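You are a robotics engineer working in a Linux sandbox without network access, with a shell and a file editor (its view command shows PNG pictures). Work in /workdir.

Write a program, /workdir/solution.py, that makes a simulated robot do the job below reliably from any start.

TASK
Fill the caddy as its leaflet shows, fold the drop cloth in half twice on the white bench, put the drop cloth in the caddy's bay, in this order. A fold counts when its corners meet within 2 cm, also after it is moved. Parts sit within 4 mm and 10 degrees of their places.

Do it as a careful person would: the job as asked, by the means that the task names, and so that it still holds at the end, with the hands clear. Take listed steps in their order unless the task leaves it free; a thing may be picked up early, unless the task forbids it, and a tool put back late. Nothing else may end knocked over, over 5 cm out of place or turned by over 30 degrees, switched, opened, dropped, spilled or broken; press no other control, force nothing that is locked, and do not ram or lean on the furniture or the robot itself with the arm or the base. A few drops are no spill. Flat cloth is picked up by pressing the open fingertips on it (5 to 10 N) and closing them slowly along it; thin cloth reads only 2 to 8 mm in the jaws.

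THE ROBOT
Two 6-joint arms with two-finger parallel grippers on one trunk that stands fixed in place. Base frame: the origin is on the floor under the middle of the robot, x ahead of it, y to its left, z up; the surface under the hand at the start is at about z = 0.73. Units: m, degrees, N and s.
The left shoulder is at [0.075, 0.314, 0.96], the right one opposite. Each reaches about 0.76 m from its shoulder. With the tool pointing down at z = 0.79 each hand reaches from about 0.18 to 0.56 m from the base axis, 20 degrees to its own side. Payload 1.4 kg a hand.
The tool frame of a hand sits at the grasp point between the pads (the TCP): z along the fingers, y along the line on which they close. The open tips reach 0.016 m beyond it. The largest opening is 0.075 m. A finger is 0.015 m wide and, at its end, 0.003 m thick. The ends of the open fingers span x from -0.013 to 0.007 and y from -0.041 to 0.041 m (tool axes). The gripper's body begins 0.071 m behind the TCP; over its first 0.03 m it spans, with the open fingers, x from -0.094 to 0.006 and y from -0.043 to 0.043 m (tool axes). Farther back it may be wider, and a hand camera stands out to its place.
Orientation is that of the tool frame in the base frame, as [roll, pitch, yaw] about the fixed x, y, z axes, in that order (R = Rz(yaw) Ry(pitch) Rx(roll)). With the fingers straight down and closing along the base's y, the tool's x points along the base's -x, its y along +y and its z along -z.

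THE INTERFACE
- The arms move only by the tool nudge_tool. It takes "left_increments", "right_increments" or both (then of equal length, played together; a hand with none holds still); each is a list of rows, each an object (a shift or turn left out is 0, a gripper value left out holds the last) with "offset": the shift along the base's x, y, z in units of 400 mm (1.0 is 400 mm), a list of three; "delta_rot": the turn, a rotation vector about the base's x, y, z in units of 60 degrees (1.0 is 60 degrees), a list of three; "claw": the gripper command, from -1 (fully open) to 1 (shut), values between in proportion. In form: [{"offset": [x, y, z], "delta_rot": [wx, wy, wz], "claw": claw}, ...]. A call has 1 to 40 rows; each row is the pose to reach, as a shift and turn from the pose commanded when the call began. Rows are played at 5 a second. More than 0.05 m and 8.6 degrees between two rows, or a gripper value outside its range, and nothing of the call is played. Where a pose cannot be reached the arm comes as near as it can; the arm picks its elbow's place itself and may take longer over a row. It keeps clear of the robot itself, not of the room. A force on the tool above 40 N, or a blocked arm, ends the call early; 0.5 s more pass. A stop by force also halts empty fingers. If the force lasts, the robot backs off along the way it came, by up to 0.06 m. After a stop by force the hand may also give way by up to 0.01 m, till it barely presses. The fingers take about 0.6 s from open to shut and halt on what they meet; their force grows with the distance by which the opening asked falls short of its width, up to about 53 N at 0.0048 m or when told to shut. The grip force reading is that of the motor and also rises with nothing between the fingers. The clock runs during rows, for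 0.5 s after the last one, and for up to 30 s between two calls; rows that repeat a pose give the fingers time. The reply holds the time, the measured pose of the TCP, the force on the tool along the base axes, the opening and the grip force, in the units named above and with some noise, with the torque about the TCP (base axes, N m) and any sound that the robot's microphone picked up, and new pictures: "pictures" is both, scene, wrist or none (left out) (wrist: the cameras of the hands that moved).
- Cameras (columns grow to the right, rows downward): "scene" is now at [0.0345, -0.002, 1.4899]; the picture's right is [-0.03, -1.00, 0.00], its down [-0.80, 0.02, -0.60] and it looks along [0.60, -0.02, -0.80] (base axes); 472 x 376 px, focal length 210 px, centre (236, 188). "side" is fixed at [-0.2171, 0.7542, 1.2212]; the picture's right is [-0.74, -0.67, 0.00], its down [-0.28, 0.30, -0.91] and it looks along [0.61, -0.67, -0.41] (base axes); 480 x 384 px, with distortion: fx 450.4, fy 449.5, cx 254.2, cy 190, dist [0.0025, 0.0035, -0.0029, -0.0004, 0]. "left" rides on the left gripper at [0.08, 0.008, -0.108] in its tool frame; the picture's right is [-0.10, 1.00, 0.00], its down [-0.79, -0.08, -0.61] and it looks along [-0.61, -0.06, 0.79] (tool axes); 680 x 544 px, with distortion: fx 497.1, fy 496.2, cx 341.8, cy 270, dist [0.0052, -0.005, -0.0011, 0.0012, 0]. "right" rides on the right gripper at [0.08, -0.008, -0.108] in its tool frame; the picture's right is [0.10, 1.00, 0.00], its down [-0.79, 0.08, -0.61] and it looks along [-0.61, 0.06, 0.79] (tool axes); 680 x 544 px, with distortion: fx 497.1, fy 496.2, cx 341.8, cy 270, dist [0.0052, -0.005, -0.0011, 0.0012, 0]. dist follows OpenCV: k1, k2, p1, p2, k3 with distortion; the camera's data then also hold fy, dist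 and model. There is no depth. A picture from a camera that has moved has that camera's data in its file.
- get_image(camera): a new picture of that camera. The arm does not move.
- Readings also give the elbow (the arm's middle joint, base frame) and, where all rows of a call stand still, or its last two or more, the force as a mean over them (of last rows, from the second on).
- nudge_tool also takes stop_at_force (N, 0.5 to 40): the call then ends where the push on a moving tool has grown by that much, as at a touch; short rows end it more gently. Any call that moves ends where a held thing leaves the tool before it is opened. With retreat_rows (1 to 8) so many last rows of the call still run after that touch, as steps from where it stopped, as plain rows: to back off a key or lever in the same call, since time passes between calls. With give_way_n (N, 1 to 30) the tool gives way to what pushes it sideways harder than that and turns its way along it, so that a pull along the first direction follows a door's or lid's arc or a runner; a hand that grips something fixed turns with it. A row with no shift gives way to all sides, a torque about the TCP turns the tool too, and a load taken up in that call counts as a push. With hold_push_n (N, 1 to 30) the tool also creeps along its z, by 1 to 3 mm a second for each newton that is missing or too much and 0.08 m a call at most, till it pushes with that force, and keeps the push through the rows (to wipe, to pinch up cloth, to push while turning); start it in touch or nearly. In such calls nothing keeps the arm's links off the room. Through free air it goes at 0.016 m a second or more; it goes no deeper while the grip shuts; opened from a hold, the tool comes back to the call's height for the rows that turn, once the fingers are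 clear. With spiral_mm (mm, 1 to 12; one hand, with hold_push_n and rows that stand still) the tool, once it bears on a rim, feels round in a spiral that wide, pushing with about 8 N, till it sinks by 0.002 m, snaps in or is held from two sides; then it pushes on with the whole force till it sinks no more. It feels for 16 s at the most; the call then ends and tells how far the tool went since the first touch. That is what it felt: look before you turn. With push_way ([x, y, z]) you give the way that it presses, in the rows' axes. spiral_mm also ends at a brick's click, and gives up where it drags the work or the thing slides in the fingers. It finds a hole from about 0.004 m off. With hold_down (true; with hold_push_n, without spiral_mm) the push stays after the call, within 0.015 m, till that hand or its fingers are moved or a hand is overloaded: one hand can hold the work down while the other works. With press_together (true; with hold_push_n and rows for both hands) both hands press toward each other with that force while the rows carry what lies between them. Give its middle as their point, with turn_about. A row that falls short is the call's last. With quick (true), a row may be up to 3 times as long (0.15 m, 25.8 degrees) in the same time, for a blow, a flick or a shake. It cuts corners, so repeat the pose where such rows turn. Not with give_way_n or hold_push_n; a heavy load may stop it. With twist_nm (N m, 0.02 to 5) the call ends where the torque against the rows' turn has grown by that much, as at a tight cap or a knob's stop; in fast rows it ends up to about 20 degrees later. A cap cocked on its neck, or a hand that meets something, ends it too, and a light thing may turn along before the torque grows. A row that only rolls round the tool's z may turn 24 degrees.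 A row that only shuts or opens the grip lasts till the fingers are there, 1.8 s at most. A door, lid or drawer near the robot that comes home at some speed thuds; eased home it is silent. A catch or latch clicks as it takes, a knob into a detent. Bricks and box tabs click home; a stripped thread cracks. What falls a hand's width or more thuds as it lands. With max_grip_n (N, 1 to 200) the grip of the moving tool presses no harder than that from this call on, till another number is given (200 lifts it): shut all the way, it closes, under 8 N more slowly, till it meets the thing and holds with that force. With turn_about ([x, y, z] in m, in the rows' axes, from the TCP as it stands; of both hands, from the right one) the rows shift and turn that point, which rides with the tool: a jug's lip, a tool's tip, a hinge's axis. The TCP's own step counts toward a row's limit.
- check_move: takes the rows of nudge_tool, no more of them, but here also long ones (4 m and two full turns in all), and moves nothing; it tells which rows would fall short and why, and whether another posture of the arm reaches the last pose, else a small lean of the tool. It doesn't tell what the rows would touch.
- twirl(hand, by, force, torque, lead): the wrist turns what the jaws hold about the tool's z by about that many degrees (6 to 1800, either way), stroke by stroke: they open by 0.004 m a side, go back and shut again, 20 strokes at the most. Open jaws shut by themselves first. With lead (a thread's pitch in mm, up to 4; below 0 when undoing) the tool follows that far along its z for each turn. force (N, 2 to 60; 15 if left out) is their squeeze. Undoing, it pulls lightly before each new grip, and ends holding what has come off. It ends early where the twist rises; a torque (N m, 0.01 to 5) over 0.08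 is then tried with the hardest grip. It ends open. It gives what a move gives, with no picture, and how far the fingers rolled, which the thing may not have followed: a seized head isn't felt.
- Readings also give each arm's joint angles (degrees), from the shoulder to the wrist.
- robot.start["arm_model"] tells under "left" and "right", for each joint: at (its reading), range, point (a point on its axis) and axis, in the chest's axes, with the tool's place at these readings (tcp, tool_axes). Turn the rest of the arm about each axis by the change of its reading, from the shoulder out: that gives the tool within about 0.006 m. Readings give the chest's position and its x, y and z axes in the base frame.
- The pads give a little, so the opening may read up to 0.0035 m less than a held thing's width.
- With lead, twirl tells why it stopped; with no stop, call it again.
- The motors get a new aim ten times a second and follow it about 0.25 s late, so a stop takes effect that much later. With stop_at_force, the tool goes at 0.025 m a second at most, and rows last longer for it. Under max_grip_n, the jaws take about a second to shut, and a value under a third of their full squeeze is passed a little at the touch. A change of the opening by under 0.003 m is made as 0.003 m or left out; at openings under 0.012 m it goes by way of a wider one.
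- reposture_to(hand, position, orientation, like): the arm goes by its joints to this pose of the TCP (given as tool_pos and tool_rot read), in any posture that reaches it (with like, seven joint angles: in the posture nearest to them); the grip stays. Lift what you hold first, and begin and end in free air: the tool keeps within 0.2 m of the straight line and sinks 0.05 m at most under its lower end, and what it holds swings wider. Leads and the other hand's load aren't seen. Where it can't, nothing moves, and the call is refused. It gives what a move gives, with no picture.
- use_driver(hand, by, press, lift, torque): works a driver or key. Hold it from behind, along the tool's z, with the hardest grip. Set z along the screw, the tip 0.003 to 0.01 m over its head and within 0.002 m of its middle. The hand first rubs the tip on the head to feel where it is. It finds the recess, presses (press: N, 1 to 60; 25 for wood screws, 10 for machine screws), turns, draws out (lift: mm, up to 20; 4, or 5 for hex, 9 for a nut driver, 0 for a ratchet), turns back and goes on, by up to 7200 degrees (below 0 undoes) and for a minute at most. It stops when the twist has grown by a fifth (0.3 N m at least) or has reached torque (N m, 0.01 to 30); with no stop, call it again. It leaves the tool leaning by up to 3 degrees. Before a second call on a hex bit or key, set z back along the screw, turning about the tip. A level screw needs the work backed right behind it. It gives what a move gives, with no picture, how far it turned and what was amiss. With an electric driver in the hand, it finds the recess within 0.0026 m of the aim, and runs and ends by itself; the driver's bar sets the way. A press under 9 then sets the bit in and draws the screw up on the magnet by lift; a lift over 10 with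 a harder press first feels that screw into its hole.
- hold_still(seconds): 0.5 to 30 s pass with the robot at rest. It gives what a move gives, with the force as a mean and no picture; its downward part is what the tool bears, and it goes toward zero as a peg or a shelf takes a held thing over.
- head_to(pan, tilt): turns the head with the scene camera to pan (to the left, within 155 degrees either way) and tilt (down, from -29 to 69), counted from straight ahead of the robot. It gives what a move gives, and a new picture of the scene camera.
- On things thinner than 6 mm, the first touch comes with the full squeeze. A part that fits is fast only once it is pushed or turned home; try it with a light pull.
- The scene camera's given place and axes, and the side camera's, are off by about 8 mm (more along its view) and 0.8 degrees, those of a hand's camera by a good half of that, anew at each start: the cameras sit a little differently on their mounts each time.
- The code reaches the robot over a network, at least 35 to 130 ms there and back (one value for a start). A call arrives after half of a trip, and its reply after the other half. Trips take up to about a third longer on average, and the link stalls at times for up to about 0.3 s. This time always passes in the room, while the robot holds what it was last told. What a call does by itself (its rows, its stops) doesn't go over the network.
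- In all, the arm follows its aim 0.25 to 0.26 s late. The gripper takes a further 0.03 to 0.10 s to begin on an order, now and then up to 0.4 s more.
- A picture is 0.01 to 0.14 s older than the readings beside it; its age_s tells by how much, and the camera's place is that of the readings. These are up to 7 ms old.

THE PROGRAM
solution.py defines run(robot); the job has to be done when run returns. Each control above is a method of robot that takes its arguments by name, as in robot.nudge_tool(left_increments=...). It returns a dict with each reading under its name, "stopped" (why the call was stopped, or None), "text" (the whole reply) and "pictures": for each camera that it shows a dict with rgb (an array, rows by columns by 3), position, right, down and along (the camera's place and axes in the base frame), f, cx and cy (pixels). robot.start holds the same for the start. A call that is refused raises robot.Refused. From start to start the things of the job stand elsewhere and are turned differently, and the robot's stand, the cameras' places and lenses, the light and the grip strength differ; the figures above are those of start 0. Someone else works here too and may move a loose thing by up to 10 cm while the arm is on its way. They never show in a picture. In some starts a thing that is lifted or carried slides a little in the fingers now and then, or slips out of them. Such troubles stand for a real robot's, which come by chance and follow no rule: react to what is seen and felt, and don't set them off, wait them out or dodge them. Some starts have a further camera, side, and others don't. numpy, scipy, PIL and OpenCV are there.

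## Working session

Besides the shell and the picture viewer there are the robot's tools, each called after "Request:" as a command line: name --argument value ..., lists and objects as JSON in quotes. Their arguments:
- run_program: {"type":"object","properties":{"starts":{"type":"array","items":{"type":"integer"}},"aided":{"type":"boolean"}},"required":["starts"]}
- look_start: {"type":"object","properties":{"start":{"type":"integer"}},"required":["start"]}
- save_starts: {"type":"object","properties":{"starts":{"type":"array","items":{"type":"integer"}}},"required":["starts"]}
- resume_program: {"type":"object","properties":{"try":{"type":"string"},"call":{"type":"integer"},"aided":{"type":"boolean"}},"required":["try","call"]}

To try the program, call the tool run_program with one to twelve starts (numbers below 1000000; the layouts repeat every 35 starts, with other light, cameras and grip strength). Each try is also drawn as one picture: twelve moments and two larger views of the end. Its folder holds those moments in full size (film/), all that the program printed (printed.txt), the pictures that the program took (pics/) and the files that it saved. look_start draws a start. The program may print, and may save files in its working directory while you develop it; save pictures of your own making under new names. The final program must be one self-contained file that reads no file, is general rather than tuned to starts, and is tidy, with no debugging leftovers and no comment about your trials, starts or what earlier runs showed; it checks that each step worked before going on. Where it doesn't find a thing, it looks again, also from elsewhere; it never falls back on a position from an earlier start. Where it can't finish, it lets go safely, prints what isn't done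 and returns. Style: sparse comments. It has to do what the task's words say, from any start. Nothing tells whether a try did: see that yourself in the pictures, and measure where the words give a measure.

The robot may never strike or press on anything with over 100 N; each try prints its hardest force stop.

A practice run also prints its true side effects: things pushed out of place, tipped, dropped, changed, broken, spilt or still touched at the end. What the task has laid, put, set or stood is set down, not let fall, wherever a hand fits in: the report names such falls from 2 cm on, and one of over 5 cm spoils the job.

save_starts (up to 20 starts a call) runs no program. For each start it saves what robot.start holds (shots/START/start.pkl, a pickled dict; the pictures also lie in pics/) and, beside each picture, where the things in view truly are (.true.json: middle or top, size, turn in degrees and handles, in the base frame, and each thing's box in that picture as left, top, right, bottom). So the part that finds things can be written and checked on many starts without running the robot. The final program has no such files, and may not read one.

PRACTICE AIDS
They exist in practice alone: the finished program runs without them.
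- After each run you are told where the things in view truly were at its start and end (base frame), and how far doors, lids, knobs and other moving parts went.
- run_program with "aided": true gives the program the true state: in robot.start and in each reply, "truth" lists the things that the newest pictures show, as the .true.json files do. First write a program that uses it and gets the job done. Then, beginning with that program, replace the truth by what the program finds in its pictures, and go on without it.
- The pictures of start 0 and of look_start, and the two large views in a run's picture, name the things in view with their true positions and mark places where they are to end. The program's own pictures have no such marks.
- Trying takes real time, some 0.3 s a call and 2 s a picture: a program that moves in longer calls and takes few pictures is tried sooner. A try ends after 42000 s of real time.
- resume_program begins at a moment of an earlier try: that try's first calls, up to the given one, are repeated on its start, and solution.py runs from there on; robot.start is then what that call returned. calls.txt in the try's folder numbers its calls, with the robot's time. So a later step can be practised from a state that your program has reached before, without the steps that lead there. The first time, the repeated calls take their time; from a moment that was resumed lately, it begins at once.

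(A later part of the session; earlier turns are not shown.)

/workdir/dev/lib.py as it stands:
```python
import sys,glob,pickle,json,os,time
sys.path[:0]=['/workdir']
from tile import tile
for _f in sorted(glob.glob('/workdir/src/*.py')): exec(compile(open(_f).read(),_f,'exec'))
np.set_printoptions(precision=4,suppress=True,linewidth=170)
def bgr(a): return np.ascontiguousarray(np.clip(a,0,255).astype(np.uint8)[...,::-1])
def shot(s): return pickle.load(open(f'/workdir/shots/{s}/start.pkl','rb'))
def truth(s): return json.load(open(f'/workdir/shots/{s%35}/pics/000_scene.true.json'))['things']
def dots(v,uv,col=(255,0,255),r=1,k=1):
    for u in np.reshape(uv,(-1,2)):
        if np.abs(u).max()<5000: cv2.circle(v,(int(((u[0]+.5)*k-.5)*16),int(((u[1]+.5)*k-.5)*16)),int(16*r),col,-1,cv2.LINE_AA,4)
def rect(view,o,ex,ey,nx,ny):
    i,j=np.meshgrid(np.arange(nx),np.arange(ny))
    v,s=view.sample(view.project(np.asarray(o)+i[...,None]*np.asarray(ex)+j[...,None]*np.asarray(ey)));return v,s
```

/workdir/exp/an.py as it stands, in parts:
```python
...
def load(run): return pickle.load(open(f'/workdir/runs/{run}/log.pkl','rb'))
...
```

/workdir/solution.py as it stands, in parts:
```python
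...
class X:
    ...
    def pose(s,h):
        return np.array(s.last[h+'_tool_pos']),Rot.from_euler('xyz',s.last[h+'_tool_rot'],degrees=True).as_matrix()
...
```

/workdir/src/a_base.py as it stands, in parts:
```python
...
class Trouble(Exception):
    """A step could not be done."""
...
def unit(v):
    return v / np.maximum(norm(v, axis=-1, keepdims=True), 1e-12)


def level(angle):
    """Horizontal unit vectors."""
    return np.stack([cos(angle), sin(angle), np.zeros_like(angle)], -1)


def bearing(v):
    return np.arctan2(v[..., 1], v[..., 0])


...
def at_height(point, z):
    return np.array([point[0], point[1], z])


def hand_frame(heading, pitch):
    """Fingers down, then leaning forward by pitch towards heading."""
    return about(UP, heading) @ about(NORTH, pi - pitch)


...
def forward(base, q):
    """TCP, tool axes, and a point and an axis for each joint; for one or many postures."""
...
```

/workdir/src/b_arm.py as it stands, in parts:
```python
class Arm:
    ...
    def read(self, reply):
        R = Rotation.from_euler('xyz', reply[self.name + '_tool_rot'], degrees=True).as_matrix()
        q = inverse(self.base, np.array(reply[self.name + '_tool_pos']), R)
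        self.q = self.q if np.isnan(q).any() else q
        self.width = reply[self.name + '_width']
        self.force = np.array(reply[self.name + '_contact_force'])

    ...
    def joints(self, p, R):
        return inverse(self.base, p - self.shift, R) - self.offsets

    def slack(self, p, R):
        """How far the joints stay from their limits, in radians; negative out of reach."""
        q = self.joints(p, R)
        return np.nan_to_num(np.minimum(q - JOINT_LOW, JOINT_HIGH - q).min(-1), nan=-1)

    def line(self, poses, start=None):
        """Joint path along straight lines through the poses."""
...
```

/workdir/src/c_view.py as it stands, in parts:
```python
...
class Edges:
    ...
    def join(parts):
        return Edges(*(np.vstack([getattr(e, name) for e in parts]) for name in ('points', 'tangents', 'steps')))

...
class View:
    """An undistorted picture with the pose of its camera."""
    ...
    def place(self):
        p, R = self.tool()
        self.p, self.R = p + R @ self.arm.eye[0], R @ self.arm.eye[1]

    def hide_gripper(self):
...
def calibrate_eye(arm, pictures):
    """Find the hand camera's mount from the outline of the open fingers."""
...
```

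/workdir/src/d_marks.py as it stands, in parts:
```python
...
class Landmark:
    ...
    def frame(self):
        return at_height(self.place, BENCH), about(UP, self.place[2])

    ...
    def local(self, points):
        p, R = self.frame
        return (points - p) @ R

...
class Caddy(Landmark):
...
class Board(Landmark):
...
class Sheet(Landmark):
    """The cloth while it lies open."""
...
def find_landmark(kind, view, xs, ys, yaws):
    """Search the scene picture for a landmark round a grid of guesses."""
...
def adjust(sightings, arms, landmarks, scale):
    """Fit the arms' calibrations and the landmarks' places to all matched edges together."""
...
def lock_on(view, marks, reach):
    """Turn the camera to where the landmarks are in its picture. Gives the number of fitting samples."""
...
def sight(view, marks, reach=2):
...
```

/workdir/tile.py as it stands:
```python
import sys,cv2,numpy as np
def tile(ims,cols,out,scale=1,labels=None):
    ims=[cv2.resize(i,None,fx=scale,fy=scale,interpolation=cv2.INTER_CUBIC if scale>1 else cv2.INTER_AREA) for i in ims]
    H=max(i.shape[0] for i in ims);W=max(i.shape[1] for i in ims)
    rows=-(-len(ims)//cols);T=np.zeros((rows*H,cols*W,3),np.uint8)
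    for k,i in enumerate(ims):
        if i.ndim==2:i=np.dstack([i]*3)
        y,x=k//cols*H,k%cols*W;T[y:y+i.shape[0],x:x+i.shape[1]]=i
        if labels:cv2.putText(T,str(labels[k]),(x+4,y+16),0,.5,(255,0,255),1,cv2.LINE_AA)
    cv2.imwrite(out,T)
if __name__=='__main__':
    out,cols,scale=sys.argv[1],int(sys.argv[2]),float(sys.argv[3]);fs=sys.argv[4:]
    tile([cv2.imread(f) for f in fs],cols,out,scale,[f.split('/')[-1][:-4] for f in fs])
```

View /workdir/v/a.png

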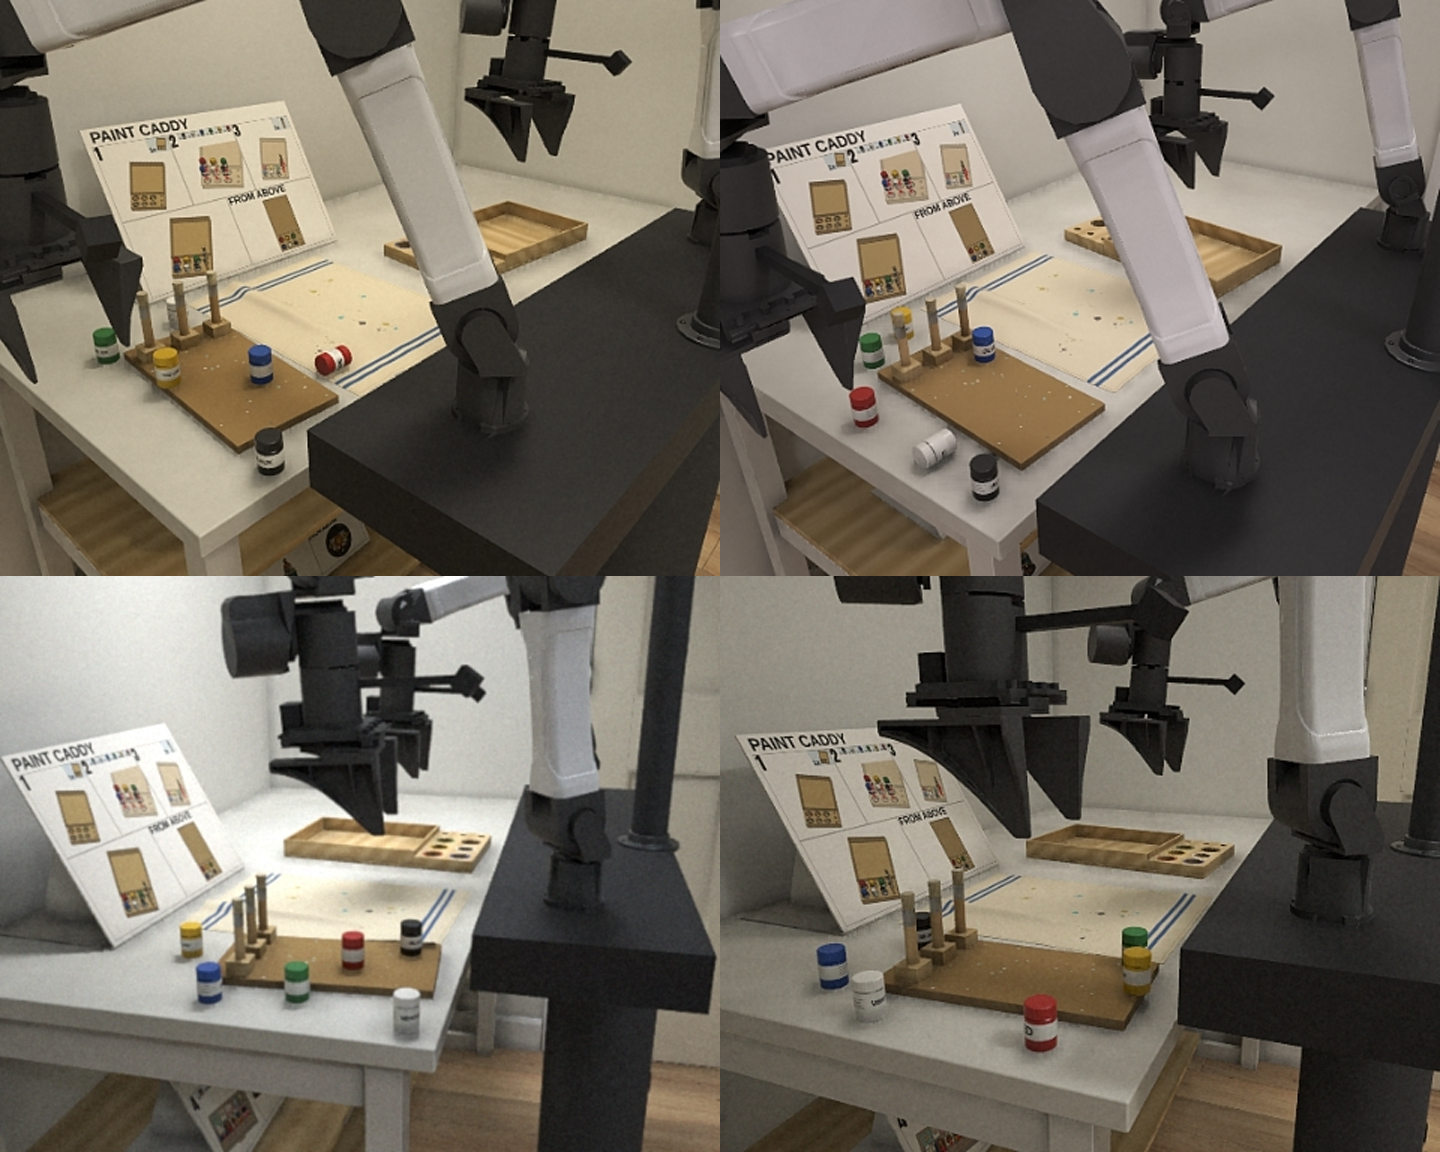

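```bash
cd /workdir && cat > src/e_world.py <<'E'


# ----------------------------------------------------------- room to move

class Part:
    """A paint pot (named by its colour) or a brush (numbered)."""

    def __init__(self, name, foot, axis=UP):
        self.name, self.foot, self.axis = name, np.array(foot, float), np.array(axis, float)
        self.is_pot = name in PAINTS
        self.radius, self.length = (0.015, 0.044) if self.is_pot else (0.0075, 0.098)

    def __str__(self):
        return f'the {self.name} pot' if self.is_pot else f'brush {self.name + 1}'

    @property
    def upright(self):
        return self.axis[2] > 0.8

    @property
    def middle(self):
        return self.along(self.length / 2)

    def along(self, distance):
        return self.foot + np.multiply.outer(distance, self.axis)

    def moved(self, p, R):
        return Part(self.name, R @ self.foot + p, R @ self.axis)

    def seen_from(self, p, R):
        return Part(self.name, (self.foot - p) @ R, self.axis @ R)

    def distance(self, points):
        d = points - self.middle
        axial = d @ self.axis
        radial = np.sqrt(np.maximum((d * d).sum(-1) - axial ** 2, 0))
        return outside(np.stack([radial - self.radius, np.abs(axial) - self.length / 2], -1))

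    def spheres(self):
        centres = self.along(np.linspace(self.radius, self.length - self.radius, int(self.length / self.radius)))
        return np.c_[centres, np.full(len(centres), 1.1 * self.radius)]


def outside(excess):
    return norm(np.maximum(excess, 0), axis=-1) + np.minimum(excess.max(-1), 0)


def box_distance(points, low, high):
    return outside(np.maximum(np.subtract(low, points), np.subtract(points, high)))


def hand_spheres(width):
    """The hand as spheres (x, y, z, radius) in the tool frame."""
    spheres = [(80, 0, -108, 24), (45, 0, -125, 14), (-44, 0, -120, 34), (-44, 0, -165, 42)]
    spheres += [(x, y, -86, 17) for x in (-79, -55, -31, -8) for y in (-42, -14, 14, 42)]
    for z, front, thick in ((15, -5, 3), (8, -10, 4.5), (0, -17, 5.5), (-8, -24, 7), (-17, -32, 9), (-28, -42, 14),
                            (-40, -53, 19), (-52, -66, 24), (-64, -82, 24)):
        pad = [(x, 0) for x in np.linspace(front, 6.5, 2 + int(-front / 11))]
        back = [(6.5, thick), (front / 2, 0.7 * thick), (front, 0.3 * thick)]
        spheres += [(x, side * (500 * width + y), z, 0.5) for x, y in pad + back for side in (1, -1)]
    return np.array(spheres) / 1000


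def placed(spheres, p, R):
    return spheres[:, :3] @ R.mT + p[..., None, :]


class World:
    """What is known about the bench."""

    def __init__(self, caddy, board, sheet):
        self.caddy, self.board, self.sheet = caddy, board, sheet
        self.parts = {i: self.brush_at_home(i) for i in range(3)}
        self.done = set()

    def brush_at_home(self, i):
        return Part(i, self.board.world([0.052 * (i - 1), 0.105, Board.TOP]))

    def seat(self, name):
        """The part as it is to sit in the caddy."""
        return Part(name, self.caddy.world([*Caddy.HOLES[name][:2], Caddy.FLOOR]))

    def distance(self, points, skip=()):
        """From points to the nearest thing other than the bench top."""
        caddy, board, sheet = self.caddy.local(points), self.board.local(points), self.sheet.local(points)
        walls = np.maximum(box_distance(caddy, (-0.105, -0.078, -1), (0.105, 0.188, Caddy.RIM)),
                           -box_distance(caddy, (-0.1, -0.073, Caddy.FLOOR), (0.1, 0.183, 1)))
        leaflet = 0.82 * (Sheet.HALF[0] + 0.02 + 0.7 * sheet[..., 2] - sheet[..., 0])
        gaps = [walls, box_distance(caddy, (-0.105, -0.188, -1), (0.105, -0.078, Caddy.TOP)),
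                box_distance(board, (-0.075, -0.145, -1), (0.075, 0.145, Board.TOP)),
                np.maximum(leaflet, np.abs(sheet[..., 1] + 0.03) - 0.27)]
        gaps += [box_distance(board - [x, 0.105, 0], (-0.015, -0.015, -1), (0.015, 0.015, 0.03)) for x in (-0.052, 0, 0.052)]
        gaps += [part.distance(points) for name, part in self.parts.items() if name not in skip]
        return np.min(gaps, 0)

    def clearance(self, spheres, p, R, skip=()):
        points = placed(spheres, p, R)
        return (np.minimum(self.distance(points, skip), points[..., 2] - BENCH + 0.002) - spheres[:, 3]).min(-1)


def trunk_clearance(arm, p, R, width=OPEN):
    """Distance to the zone round its trunk that the robot itself keeps the hand out of."""
    spheres = hand_spheres(width)
    points = placed(spheres, *forward(arm.base, np.nan_to_num(arm.joints(p, R)))[:2])
    slab = box_distance(points, (-1, -0.45, 0.77), (0.168, 0.45, 0.895))
    shoulder = Part.distance(SHOULDER_ZONE, points - arm.base)
    return (np.minimum(slab, shoulder) - spheres[:, 3]).min(-1)


SHOULDER_ZONE = Part(0, [0, 0, 0.8])
SHOULDER_ZONE.radius, SHOULDER_ZONE.length = 0.085, 0.4
E
cat > src/f_hands.py <<'E'


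class Worker(Body):
    """Moves about the bench and looks at it."""

    def __init__(self, robot):
        super().__init__(robot)
        self.world, self.sightings = None, []

    def picture(self, arm):
        return View(self.robot.get_image(camera=arm.name)['pictures'][arm.name], arm).hide_gripper()

    def parking(self, arm):
        out = radians(72) * arm.side
        return at_height(arm.base + 0.33 * level(out), 0.98), hand_frame(out, 0.1)

    def route(self, arm, pose, load=None, start=None):
        """The lowest joint path to the pose that keeps clear of everything."""
        spheres = hand_spheres(max(arm.opening, arm.width))
        spheres = spheres if load is None else np.vstack([spheres, load.spheres()])
        skip = () if load is None else (load.name,)
        start = arm.q if start is None else start
        ends = arm.pose(start), pose
        best = -1, None
        for z in np.arange(min(ends[0][0][2], pose[0][2]), 1.02, 0.025):
            over = [(at_height(p, max(z, p[2])), R) for p, R in ends]
            try:
                rise = arm.line(over[:1], start)
                across = arm.arc(over[1], rise[-1])
                path = np.vstack([rise, across, arm.line([pose], across[-1])])
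            except Trouble:
                continue
            p, R = arm.pose(path)
            wanted = np.minimum(0.02, 0.25 * np.minimum(norm(p - p[0], axis=1), norm(p - p[-1], axis=1)))
            margin = np.minimum(self.world.clearance(spheres, p, R, skip) - wanted, trunk_clearance(arm, p, R, arm.opening))
            margin = margin.min() - min(0, margin[0], margin[-1])
            best = max(best, (margin, path), key=lambda option: option[0])
            if margin >= -0.001:
                break
        if best[0] < -0.015:
            raise Trouble(f'no free way for the {arm.name} hand')
        return best[1]

    def travel(self, goals, load=None, speed=1.0, **options):
        return self.move({arm: self.route(arm, pose, load) for arm, pose in goals.items()}, speed, **options)

    def park(self, *arms):
        away = {arm: self.parking(arm) for arm in arms if norm(arm.pose()[0] - self.parking(arm)[0]) > 0.05}
        if away:
            self.travel(away)

    def viewpoint(self, arm, target, distance, swing, pitch, lowest=0.9, row=130):
        """The usable pose nearest to one that shows target in that row, swing degrees off the arm's direction."""
        swings, pitches, distances = (a.ravel() for a in np.meshgrid(
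            np.arange(-60, 61, 15), np.arange(-25, 46, 10), np.arange(-0.09, 0.1, 0.03)))
        R = hand_frame(bearing(target - arm.base) + radians(swing + swings), radians(pitches))
        ray = R @ arm.eye[1] @ unit(np.array([0, (row - 270) / 497, 1]))
        p = target - ray * (distance + distances)[:, None] - R @ arm.eye[0]
        cost = np.abs(swings) / 30 + np.abs(pitches - pitch) / 20 + np.abs(distances) / 0.05
        cost += 100 * ((arm.slack(p, R) < 0.08) | (p[:, 2] < lowest) | (trunk_clearance(arm, p, R) < 0.02))
        cost += 100 * (self.world.clearance(hand_spheres(OPEN), p, R) < 0.03) + 100 * (np.abs(bearing(p - arm.base)) > 1.6)
        best = cost.argmin()
        return (p[best], R[best]) if cost[best] < 100 else None

    def overview(self):
        """Rough places of caddy, board and cloth from the head camera."""
        self.move({arm: arm.arc(self.parking(arm)) for arm in self.arms}, openings={arm: OPEN for arm in self.arms})
        for pan, tilt in ((0, 56), (-12, 50), (12, 62)):
            view = View(self.call('head_to', pan=pan, tilt=tilt)['pictures']['scene'])
            found = [find_landmark(Caddy, view, (0.38, 0.53), (-0.2, -0.35, -0.5), radians(np.arange(0, 360, 10))),
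                     find_landmark(Board, view, (0.33, 0.48), (0.1, 0.25, 0.4), radians(np.arange(-180, 0, 10))),
                     find_landmark(Sheet, view, (0.37, 0.52), (-0.08, 0.07, 0.2), radians(np.arange(-20, 21, 5)))]
            if min(share for _, share in found) > 0.45:
                return World(*(mark for mark, _ in found))
        raise Trouble('caddy, board and cloth were not all found')

    def survey(self):
        """Calibrate both arms on the landmarks. Gives the pictures taken."""
        world = self.world
        holes, board, sheet = world.caddy.world([0, -0.12, 0.02]), world.board.frame[0], world.sheet
        wishes = {self.left: [(board + [-0.06, 0, 0], 0.42, 0, -15), (board + [-0.14, 0.02, 0], 0.36, 10, -25),
                              (board + [0.03, 0.03, 0], 0.36, 50, -5), (board + [0.17, 0.02, 0], 0.36, 0, -15),
                              (board + [0.13, 0, 0], 0.32, -50, 5), (board + [0.1, -0.03, 0], 0.3, 30, 25),
                              (sheet.world([0.08, 0.05, 0]), 0.34, 0, 25), (sheet.world([-0.13, 0.12, 0]), 0.33, -30, 5)],
                  self.right: [(holes, 0.36, 0, -5), (holes, 0.26, -45, 5), (holes, 0.22, 0, 35), (holes, 0.24, 45, 15),
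                               (sheet.world([-0.1, -0.08, 0]), 0.33, 20, 5), (sheet.world([0.1, -0.08, 0]), 0.32, -20, 25),
                               (holes, 0.2, 15, -15), (world.caddy.frame[0], 0.36, -15, 15)]}
        shots = {arm: [] for arm in self.arms}
        for pair in zip(*wishes.values()):
            goals = {arm: self.viewpoint(arm, *wish) for arm, wish in zip(wishes, pair)}
            goals = {arm: pose for arm, pose in goals.items() if pose}
            if len(goals) == 2 and goals[self.left][0][1] - goals[self.right][0][1] < 0.25:
                goals[self.right] = self.parking(self.right)
            self.move({arm: arm.arc(pose) for arm, pose in goals.items()}, rest=1, pictures='wrist')
            for arm in goals:
                shots[arm].append((self.reply['pictures'][arm.name], arm.q))
        marks = {self.left: [world.board, sheet], self.right: [world.caddy, sheet]}
        views = []
        for arm in self.arms:
            if not calibrate_eye(arm, [picture for picture, _ in shots[arm]]):
                raise Trouble(f'the {arm.name} camera does not show its fingers')
            for picture, q in shots[arm]:
                view = View(picture, arm)
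                view.q = q
                view.place()
                views.append(view.hide_gripper())
        landmarks = [world.caddy, world.board, sheet]
        locked = []
        for view in views + views:
            known = [other for other in locked if other.arm is view.arm]
            view.place()
            if view not in locked and lock_on(view, marks[view.arm] if known else marks[view.arm][:1], 90 if len(known) < 2 else 36):
                locked.append(view)
                self.sightings += sight(view, marks[view.arm] if known else marks[view.arm][:1])
                adjust(self.sightings, self.arms, landmarks, 1.0)
        if min(sum(view.arm is arm for view in locked) for arm in self.arms) < 3:
            raise Trouble('the hand cameras do not show the landmarks')
        for reach in (6, 3, 2):
            self.sightings = [s for view in views for s in sight(view, landmarks, reach)]
            adjust(self.sightings, self.arms, landmarks, reach / 4)
        world.parts = {i: world.brush_at_home(i) for i in range(3)}
        return views
E
cat > dev/rec.py <<'E'


# ---- development harness (not part of the final program)
import os, pickle, time, traceback
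np.set_printoptions(precision=4, suppress=True, linewidth=170)
START = int(os.getcwd().split('start')[-1]) if 'start' in os.getcwd() else -1
_LOG = None
def log(*a):
    global _LOG
    if _LOG is None: _LOG = open('log.txt', 'w') if START >= 0 else __import__('sys').stdout
    print(*a, file=_LOG, flush=True)
class Recorder:
    def __init__(s, robot):
        s._r = robot; s.start = robot.start; s.Refused = robot.Refused; s.n = 0
        s.f = open('calls.pkl', 'wb'); s._dump('start', {}, robot.start); s.truth = {}; s._truth(robot.start)
    def _truth(s, r):
        t = r.get('truth') or []
        if isinstance(t, dict): t = t.get('things', [])
        if t: s.fresh = t
        for x in t: s.truth[x['name']] = x
    def _dump(s, name, k, r):
        r = dict(r)
        if r.get('pictures'): r['pictures'] = {c: {**p, 'rgb': cv2.imencode('.png', np.asarray(p['rgb']), [cv2.IMWRITE_PNG_COMPRESSION, 1])[1]} for c, p in r['pictures'].items()}
        pickle.dump((name, k, r), s.f); s.f.flush()
    def __getattr__(s, name):
        def call(**k):
            r = getattr(s._r, name)(**k); s.n += 1; s._dump(name, k, r); s._truth(r); return r
        return call
E
cat >> dev/lib.py <<'E'
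def calls(run,pics=True):
    d=glob.glob(f'/workdir/runs/{run}')[0];out=[]
    with open(d+'/calls.pkl','rb') as f:
        while True:
            try:out.append(pickle.load(f))
            except (EOFError,pickle.UnpicklingError):break
    return out
def decode(r):
    r=dict(r)
    if r.get('pictures'):r['pictures']={c:{**p,'rgb':cv2.imdecode(p['rgb'],1)} for c,p in r['pictures'].items()}
    return r
class EndOfLog(BaseException):pass
class Replay:
    class Refused(Exception):pass
    def __init__(s,run):s.c=calls(run);s.start=decode(s.c[0][2]);s.n=0;s.truth={};s._truth(s.start)
    def _truth(s,r):
        t=r.get('truth') or []
        if isinstance(t,dict):t=t.get('things',[])
        if t:s.fresh=t
        for x in t:s.truth[x['name']]=x
    def __getattr__(s,name):
        if name.startswith('_'):raise AttributeError(name)
        def call(**k):
            s.n+=1
            if s.n>=len(s.c) or s.c[s.n][0]!=name:raise EndOfLog(f'{s.n} wanted {name}')
            s._truth(s.c[s.n][2]);return decode(s.c[s.n][2])
        return call
def log(*a):print(*a)
E
cat > mk.sh <<'E'
#!/bin/bash
# mk.sh driver : src + dev harness + experiment driver -> solution.py
cat /workdir/src/*.py /workdir/dev/rec.py /workdir/dev/$1.py > /workdir/solution.py && python -m py_compile /workdir/solution.py
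E
cat > /tmp/t.py <<'E'
exec(open('/workdir/dev/lib.py').read())
# dry run of the survey poses on the known layouts
class Fake:
    def __init__(s,st):s.start=st
def true_world(s):
    T={t['name']:t for t in truth(s)};oc=np.array(T['drop cloth']['own_corners']);c=T['paint caddy'];b=T['brown project board']
    return World(Caddy([*c['centre'][:2],radians(c['yaw'])]),Board([*b['centre'][:2],radians(b['yaw'])]),Sheet([*oc.mean(0)[:2],bearing(oc[3]+oc[2]-oc[0]-oc[1])]))
class Stop(Exception):pass
for s in range(20):
    w=Worker(Fake(shot(s)));w.world=true_world(s);out=[]
    def move(paths,**k):
        o=''
        for a,path in paths.items():
            p,R=a.pose(path);a.q=path[-1];o+='%s%.2f/%.0f/%.0f '%(a.name[0],p[-1][2],1e2*w.world.clearance(hand_spheres(OPEN),p,R).min(),1e2*trunk_clearance(a,p,R).min())
        out.append(o+'%.2f'%norm(w.left.pose()[0]-w.right.pose()[0]));w.reply={'pictures':{'left':0,'right':0}}
    w.move=move;move({a:a.arc(w.parking(a)) for a in w.arms})
    try:w.survey()
    except TypeError:pass
    print(s,' | '.join(out))
print(w.world.parts[0].foot,[t['centre'] for t in truth(19) if 'brush' in t['name']])
E
python /tmp/t.py
```

```text
0 l0.98/21/13 r0.98/21/12 1.23 | l1.00/24/4 r0.97/19/13 0.57 | l0.96/20/4 r0.91/13/17 0.55 | l0.95/12/5 r0.91/13/14 0.53 | l0.93/8/22 r0.91/12/14 0.62 | l0.90/6/24 r0.92/12/16 0.47 | l0.91/5/21 r0.90/15/16 0.28 | l0.92/8/21 r0.91/13/17 0.40 | l0.92/10/10 r0.93/13/10 0.55
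1 l0.98/21/13 r0.98/17/13 1.23 | l0.99/20/3 r0.98/20/3 0.67 | l0.96/20/2 r0.91/13/3 0.66 | l0.96/12/2 r0.90/12/4 0.69 | l0.95/9/17 r0.92/12/4 0.76 | l0.91/6/21 r0.92/14/4 0.49 | l0.91/6/13 r0.90/16/6 0.30 | l0.92/9/13 r0.91/12/9 0.53 | l0.92/10/5 r0.93/13/3 0.51
2 l0.98/24/10 r0.98/18/13 1.23 | l1.00/24/4 r0.97/20/10 0.68 | l0.96/20/4 r0.91/13/10 0.67 | l0.95/13/5 r0.91/13/7 0.64 | l0.93/8/23 r0.91/14/7 0.76 | l0.90/5/25 r0.92/13/11 0.51 | l0.91/5/21 r0.90/16/11 0.29 | l0.92/10/18 r0.91/12/18 0.52 | l0.92/15/8 r0.93/14/16 0.54
3 l0.98/21/13 r0.98/17/13 1.23 | l1.00/24/2 r0.95/17/13 0.63 | l0.96/20/2 r0.92/14/22 0.60 | l0.96/12/3 r0.91/13/24 0.58 | l0.93/9/22 r0.91/12/24 0.66 | l0.91/6/22 r0.92/12/15 0.45 | l0.91/6/18 r0.90/14/15 0.29 | l0.92/7/18 0.19 | l0.92/8/13 r0.93/14/11 0.45
4 l0.98/21/13 r0.98/17/13 1.23 | l0.96/17/7 r0.98/20/7 0.57 | l0.93/14/5 r0.91/14/7 0.57 | l0.96/12/5 r0.90/12/9 0.56 | l0.95/9/14 r0.91/12/8 0.65 | l0.91/6/18 r0.92/12/8 0.48 | l0.91/6/11 r0.90/14/8 0.31 | l0.92/7/11 r0.91/13/15 0.38 | l0.92/9/5 r0.93/13/3 0.52
5 l0.98/24/9 r0.98/18/10 1.23 | l1.00/24/2 r0.97/19/13 0.63 | l0.96/20/2 r0.91/13/21 0.63 | l0.96/11/4 r0.91/13/19 0.62 | l0.93/8/22 r0.91/12/19 0.67 | l0.91/6/23 r0.92/12/12 0.45 | l0.91/6/20 r0.90/16/12 0.27 | l0.92/9/17 r0.91/13/19 0.46 | l0.92/13/4 r0.93/13/14 0.62
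6 l0.98/24/9 r0.98/20/12 1.23 | l1.00/24/3 r0.97/19/13 0.63 | l0.96/20/3 r0.91/13/18 0.62 | l0.96/12/3 r0.91/13/16 0.59 | l0.93/9/22 r0.91/12/16 0.67 | l0.90/6/23 r0.92/12/15 0.50 | l0.91/5/19 r0.90/16/15 0.30 | l0.92/8/19 r0.91/13/22 0.43 | l0.92/10/13 r0.93/13/17 0.56
7 l0.98/24/10 r0.98/17/13 1.23 | l0.99/20/3 r0.98/20/3 0.60 | l0.93/14/3 r0.91/13/2 0.58 | l0.96/12/8 r0.90/13/4 0.60 | l0.95/9/17 r0.91/13/4 0.70 | l0.91/6/21 r0.92/14/5 0.44 | l0.91/6/13 r0.90/16/10 0.28 | l0.92/8/13 r0.91/12/10 0.46 | l0.92/9/6 r0.93/13/5 0.51
8 l0.98/21/13 r0.98/17/13 1.23 | l0.99/21/7 r0.98/20/5 0.56 | l0.96/20/6 r0.91/14/4 0.55 | l0.96/12/6 r0.90/13/6 0.57 | l0.93/8/19 r0.91/13/5 0.66 | l0.91/6/20 r0.92/13/7 0.46 | l0.91/6/17 r0.90/15/12 0.26 | l0.92/10/16 r0.91/12/12 0.42 | l0.92/11/7 r0.93/13/7 0.47
9 l0.98/23/10 r0.98/18/13 1.23 | l1.00/24/3 r0.98/21/10 0.58 | l0.96/20/3 r0.91/13/10 0.56 | l0.96/12/3 r0.90/13/11 0.57 | l0.93/9/22 r0.91/13/10 0.67 | l0.90/6/23 r0.92/14/10 0.50 | l0.91/5/19 r0.90/13/13 0.28 | l0.92/9/19 r0.91/12/17 0.41 | l0.92/11/10 r0.93/13/12 0.45
10 l0.98/24/10 r0.98/17/13 1.23 | l0.99/22/6 r0.98/20/3 0.55 | l0.96/20/5 r0.91/14/3 0.54 | l0.96/12/5 r0.90/13/5 0.56 | l0.93/9/18 r0.91/13/4 0.65 | l0.91/6/19 r0.92/14/5 0.45 | l0.91/6/16 r0.90/13/12 0.28 | l0.92/8/16 r0.91/12/10 0.40 | l0.92/9/8 r0.93/13/5 0.46
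11 l0.98/24/10 r0.98/17/13 1.23 | l0.99/22/5 r0.98/21/5 0.66 | l0.96/20/4 r0.91/13/5 0.65 | l0.96/12/4 r0.90/13/7 0.67 | l0.95/9/19 r0.91/13/6 0.76 | l0.91/6/23 r0.92/14/6 0.47 | l0.91/6/15 r0.90/16/11 0.30 | l0.92/8/15 r0.91/12/12 0.50 | l0.92/9/8 r0.93/13/7 0.51
12 l0.98/22/10 r0.98/17/13 1.23 | l0.99/21/4 r0.98/20/7 0.63 | l0.96/20/3 r0.91/13/7 0.62 | l0.96/12/3 r0.90/13/9 0.63 | l0.95/9/19 r0.91/13/8 0.72 | l0.91/6/22 r0.92/14/8 0.46 | l0.91/6/14 r0.90/16/11 0.29 | l0.92/9/14 r0.91/12/14 0.46 | l0.92/10/8 r0.93/13/9 0.52
13 l0.98/24/11 r0.98/17/13 1.23 | l0.99/22/5 r0.97/19/13 0.58 | l0.96/20/5 r0.91/13/14 0.59 | l0.96/11/5 r0.91/13/12 0.58 | l0.95/9/19 r0.91/12/12 0.63 | l0.91/6/23 r0.92/12/12 0.45 | l0.91/6/15 r0.90/15/12 0.28 | l0.92/8/15 r0.91/13/19 0.39 | l0.92/10/5 r0.93/13/9 0.56
14 l0.98/21/13 r0.98/18/12 1.23 | l1.00/24/3 r0.98/21/11 0.63 | l0.96/20/3 r0.91/13/11 0.60 | l0.96/12/3 r0.91/13/3 0.61 | l0.93/8/22 r0.91/14/3 0.70 | l0.90/6/23 r0.92/14/9 0.50 | l0.91/5/19 r0.90/16/15 0.30 | l0.92/9/19 r0.91/12/19 0.44 | l0.92/10/13 r0.93/13/13 0.49
15 l0.98/21/13 r0.98/20/13 1.23 | l0.99/21/6 r0.97/19/13 0.79 | l0.96/20/4 r0.91/13/16 0.81 | l0.96/12/4 r0.91/13/12 0.78 | l0.95/9/20 r0.91/12/11 0.87 | l0.91/6/24 r0.92/12/11 0.47 | l0.91/6/15 r0.90/15/11 0.29 | l0.92/9/15 r0.91/12/15 0.64 | l0.92/11/8 r0.93/13/4 0.55
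16 l0.98/21/13 r0.98/17/13 1.23 | l0.99/21/3 r0.95/17/13 0.69 | l0.93/14/3 r0.92/14/23 0.66 | l0.96/12/8 r0.91/13/25 0.67 | l0.95/9/17 r0.91/12/25 0.73 | l0.91/7/21 r0.92/12/11 0.46 | l0.91/6/12 r0.90/16/11 0.30 | l0.92/7/12 0.19 | l0.92/8/9 r0.93/14/12 0.51
17 l0.98/21/13 r0.98/20/13 1.23 | l1.00/24/5 r0.97/19/11 0.57 | l0.96/20/5 r0.91/14/11 0.55 | l0.95/12/6 r0.91/13/8 0.55 | l0.93/9/24 r0.91/12/8 0.64 | l0.90/5/26 r0.92/12/16 0.48 | l0.91/5/22 r0.90/14/16 0.28 | l0.92/10/21 r0.91/13/17 0.40 | l0.92/12/10 r0.93/13/11 0.55
18 l0.98/24/10 r0.98/23/11 1.23 | l1.00/24/3 r0.95/17/13 0.64 | l0.96/20/3 r0.91/13/18 0.66 | l0.96/11/3 r0.91/13/21 0.61 | l0.93/9/22 r0.91/12/21 0.68 | l0.90/6/23 r0.92/12/16 0.50 | l0.91/5/20 r0.90/16/16 0.30 | l0.92/9/20 r0.91/13/23 0.44 | l0.92/11/12 r0.93/13/19 0.59
19 l0.98/21/13 r0.98/18/13 1.23 | l0.99/22/5 r0.95/17/13 0.64 | l0.96/20/4 r0.91/13/17 0.66 | l0.96/12/4 r0.91/13/20 0.62 | l0.95/9/20 r0.91/12/20 0.68 | l0.91/6/23 r0.92/12/13 0.48 | l0.91/6/15 r0.90/16/13 0.30 | l0.92/8/15 r0.91/13/20 0.45 | l0.92/10/9 r0.93/13/16 0.58
[0.5   0.352 0.742] [[0.5, 0.352, 0.791], [0.5, 0.3, 0.791], [0.5, 0.248, 0.791]]
```

```bash
cd /workdir && python - <<'E'
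s=open('src/f_hands.py').read()
s=s.replace('''            goals = {arm: self.viewpoint(arm, *wish) for arm, wish in zip(wishes, pair)}
            goals = {arm: pose for arm, pose in goals.items() if pose}
            if len(goals) == 2 and goals''','''            goals = {arm: self.viewpoint(arm, *wish) or self.parking(arm) for arm, wish in zip(wishes, pair)}
            if goals''').replace("np.arange(-0.09, 0.1, 0.03)))","np.arange(-0.09, 0.16, 0.03)))")
open('src/f_hands.py','w').write(s)
E
cat >> dev/rec.py <<'E'
def state_of(w):
    return dict(arms=[{k: v for k, v in a.__dict__.items()} for a in w.arms], marks=[m.place for m in (w.world.caddy, w.world.board, w.world.sheet)],
                parts={k: (p.foot, p.axis) for k, p in w.world.parts.items()}, done=w.world.done)
def dump_state(w, name='state'):
    pickle.dump(state_of(w), open(f'{name}.pkl', 'wb')); log('state', name, 'after call', w.robot.n)
def load_state(cls, robot, path):
    d = pickle.load(open(path, 'rb')); w = cls.__new__(cls); w.robot = robot; w.reply = robot.start; w.sightings = []
    w.left, w.right = w.arms = Arm.__new__(Arm), Arm.__new__(Arm)
    for a, s in zip(w.arms, d['arms']): a.__dict__.update(s)
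    w.world = World(*(k(p) for k, p in zip((Caddy, Board, Sheet), d['marks'])))
    w.world.parts = {k: Part(k, *v) for k, v in d['parts'].items()}; w.world.done = d['done']
    return w
E
cat > dev/x1.py <<'E'
def run(robot):
    w = Worker(Recorder(robot))
    try:
        w.world = w.overview(); w.survey(); w.park(*w.arms); dump_state(w)
    except Exception:
        log(traceback.format_exc()); print('ERR')
E
./mk.sh x1
```

```text
(no output)
```

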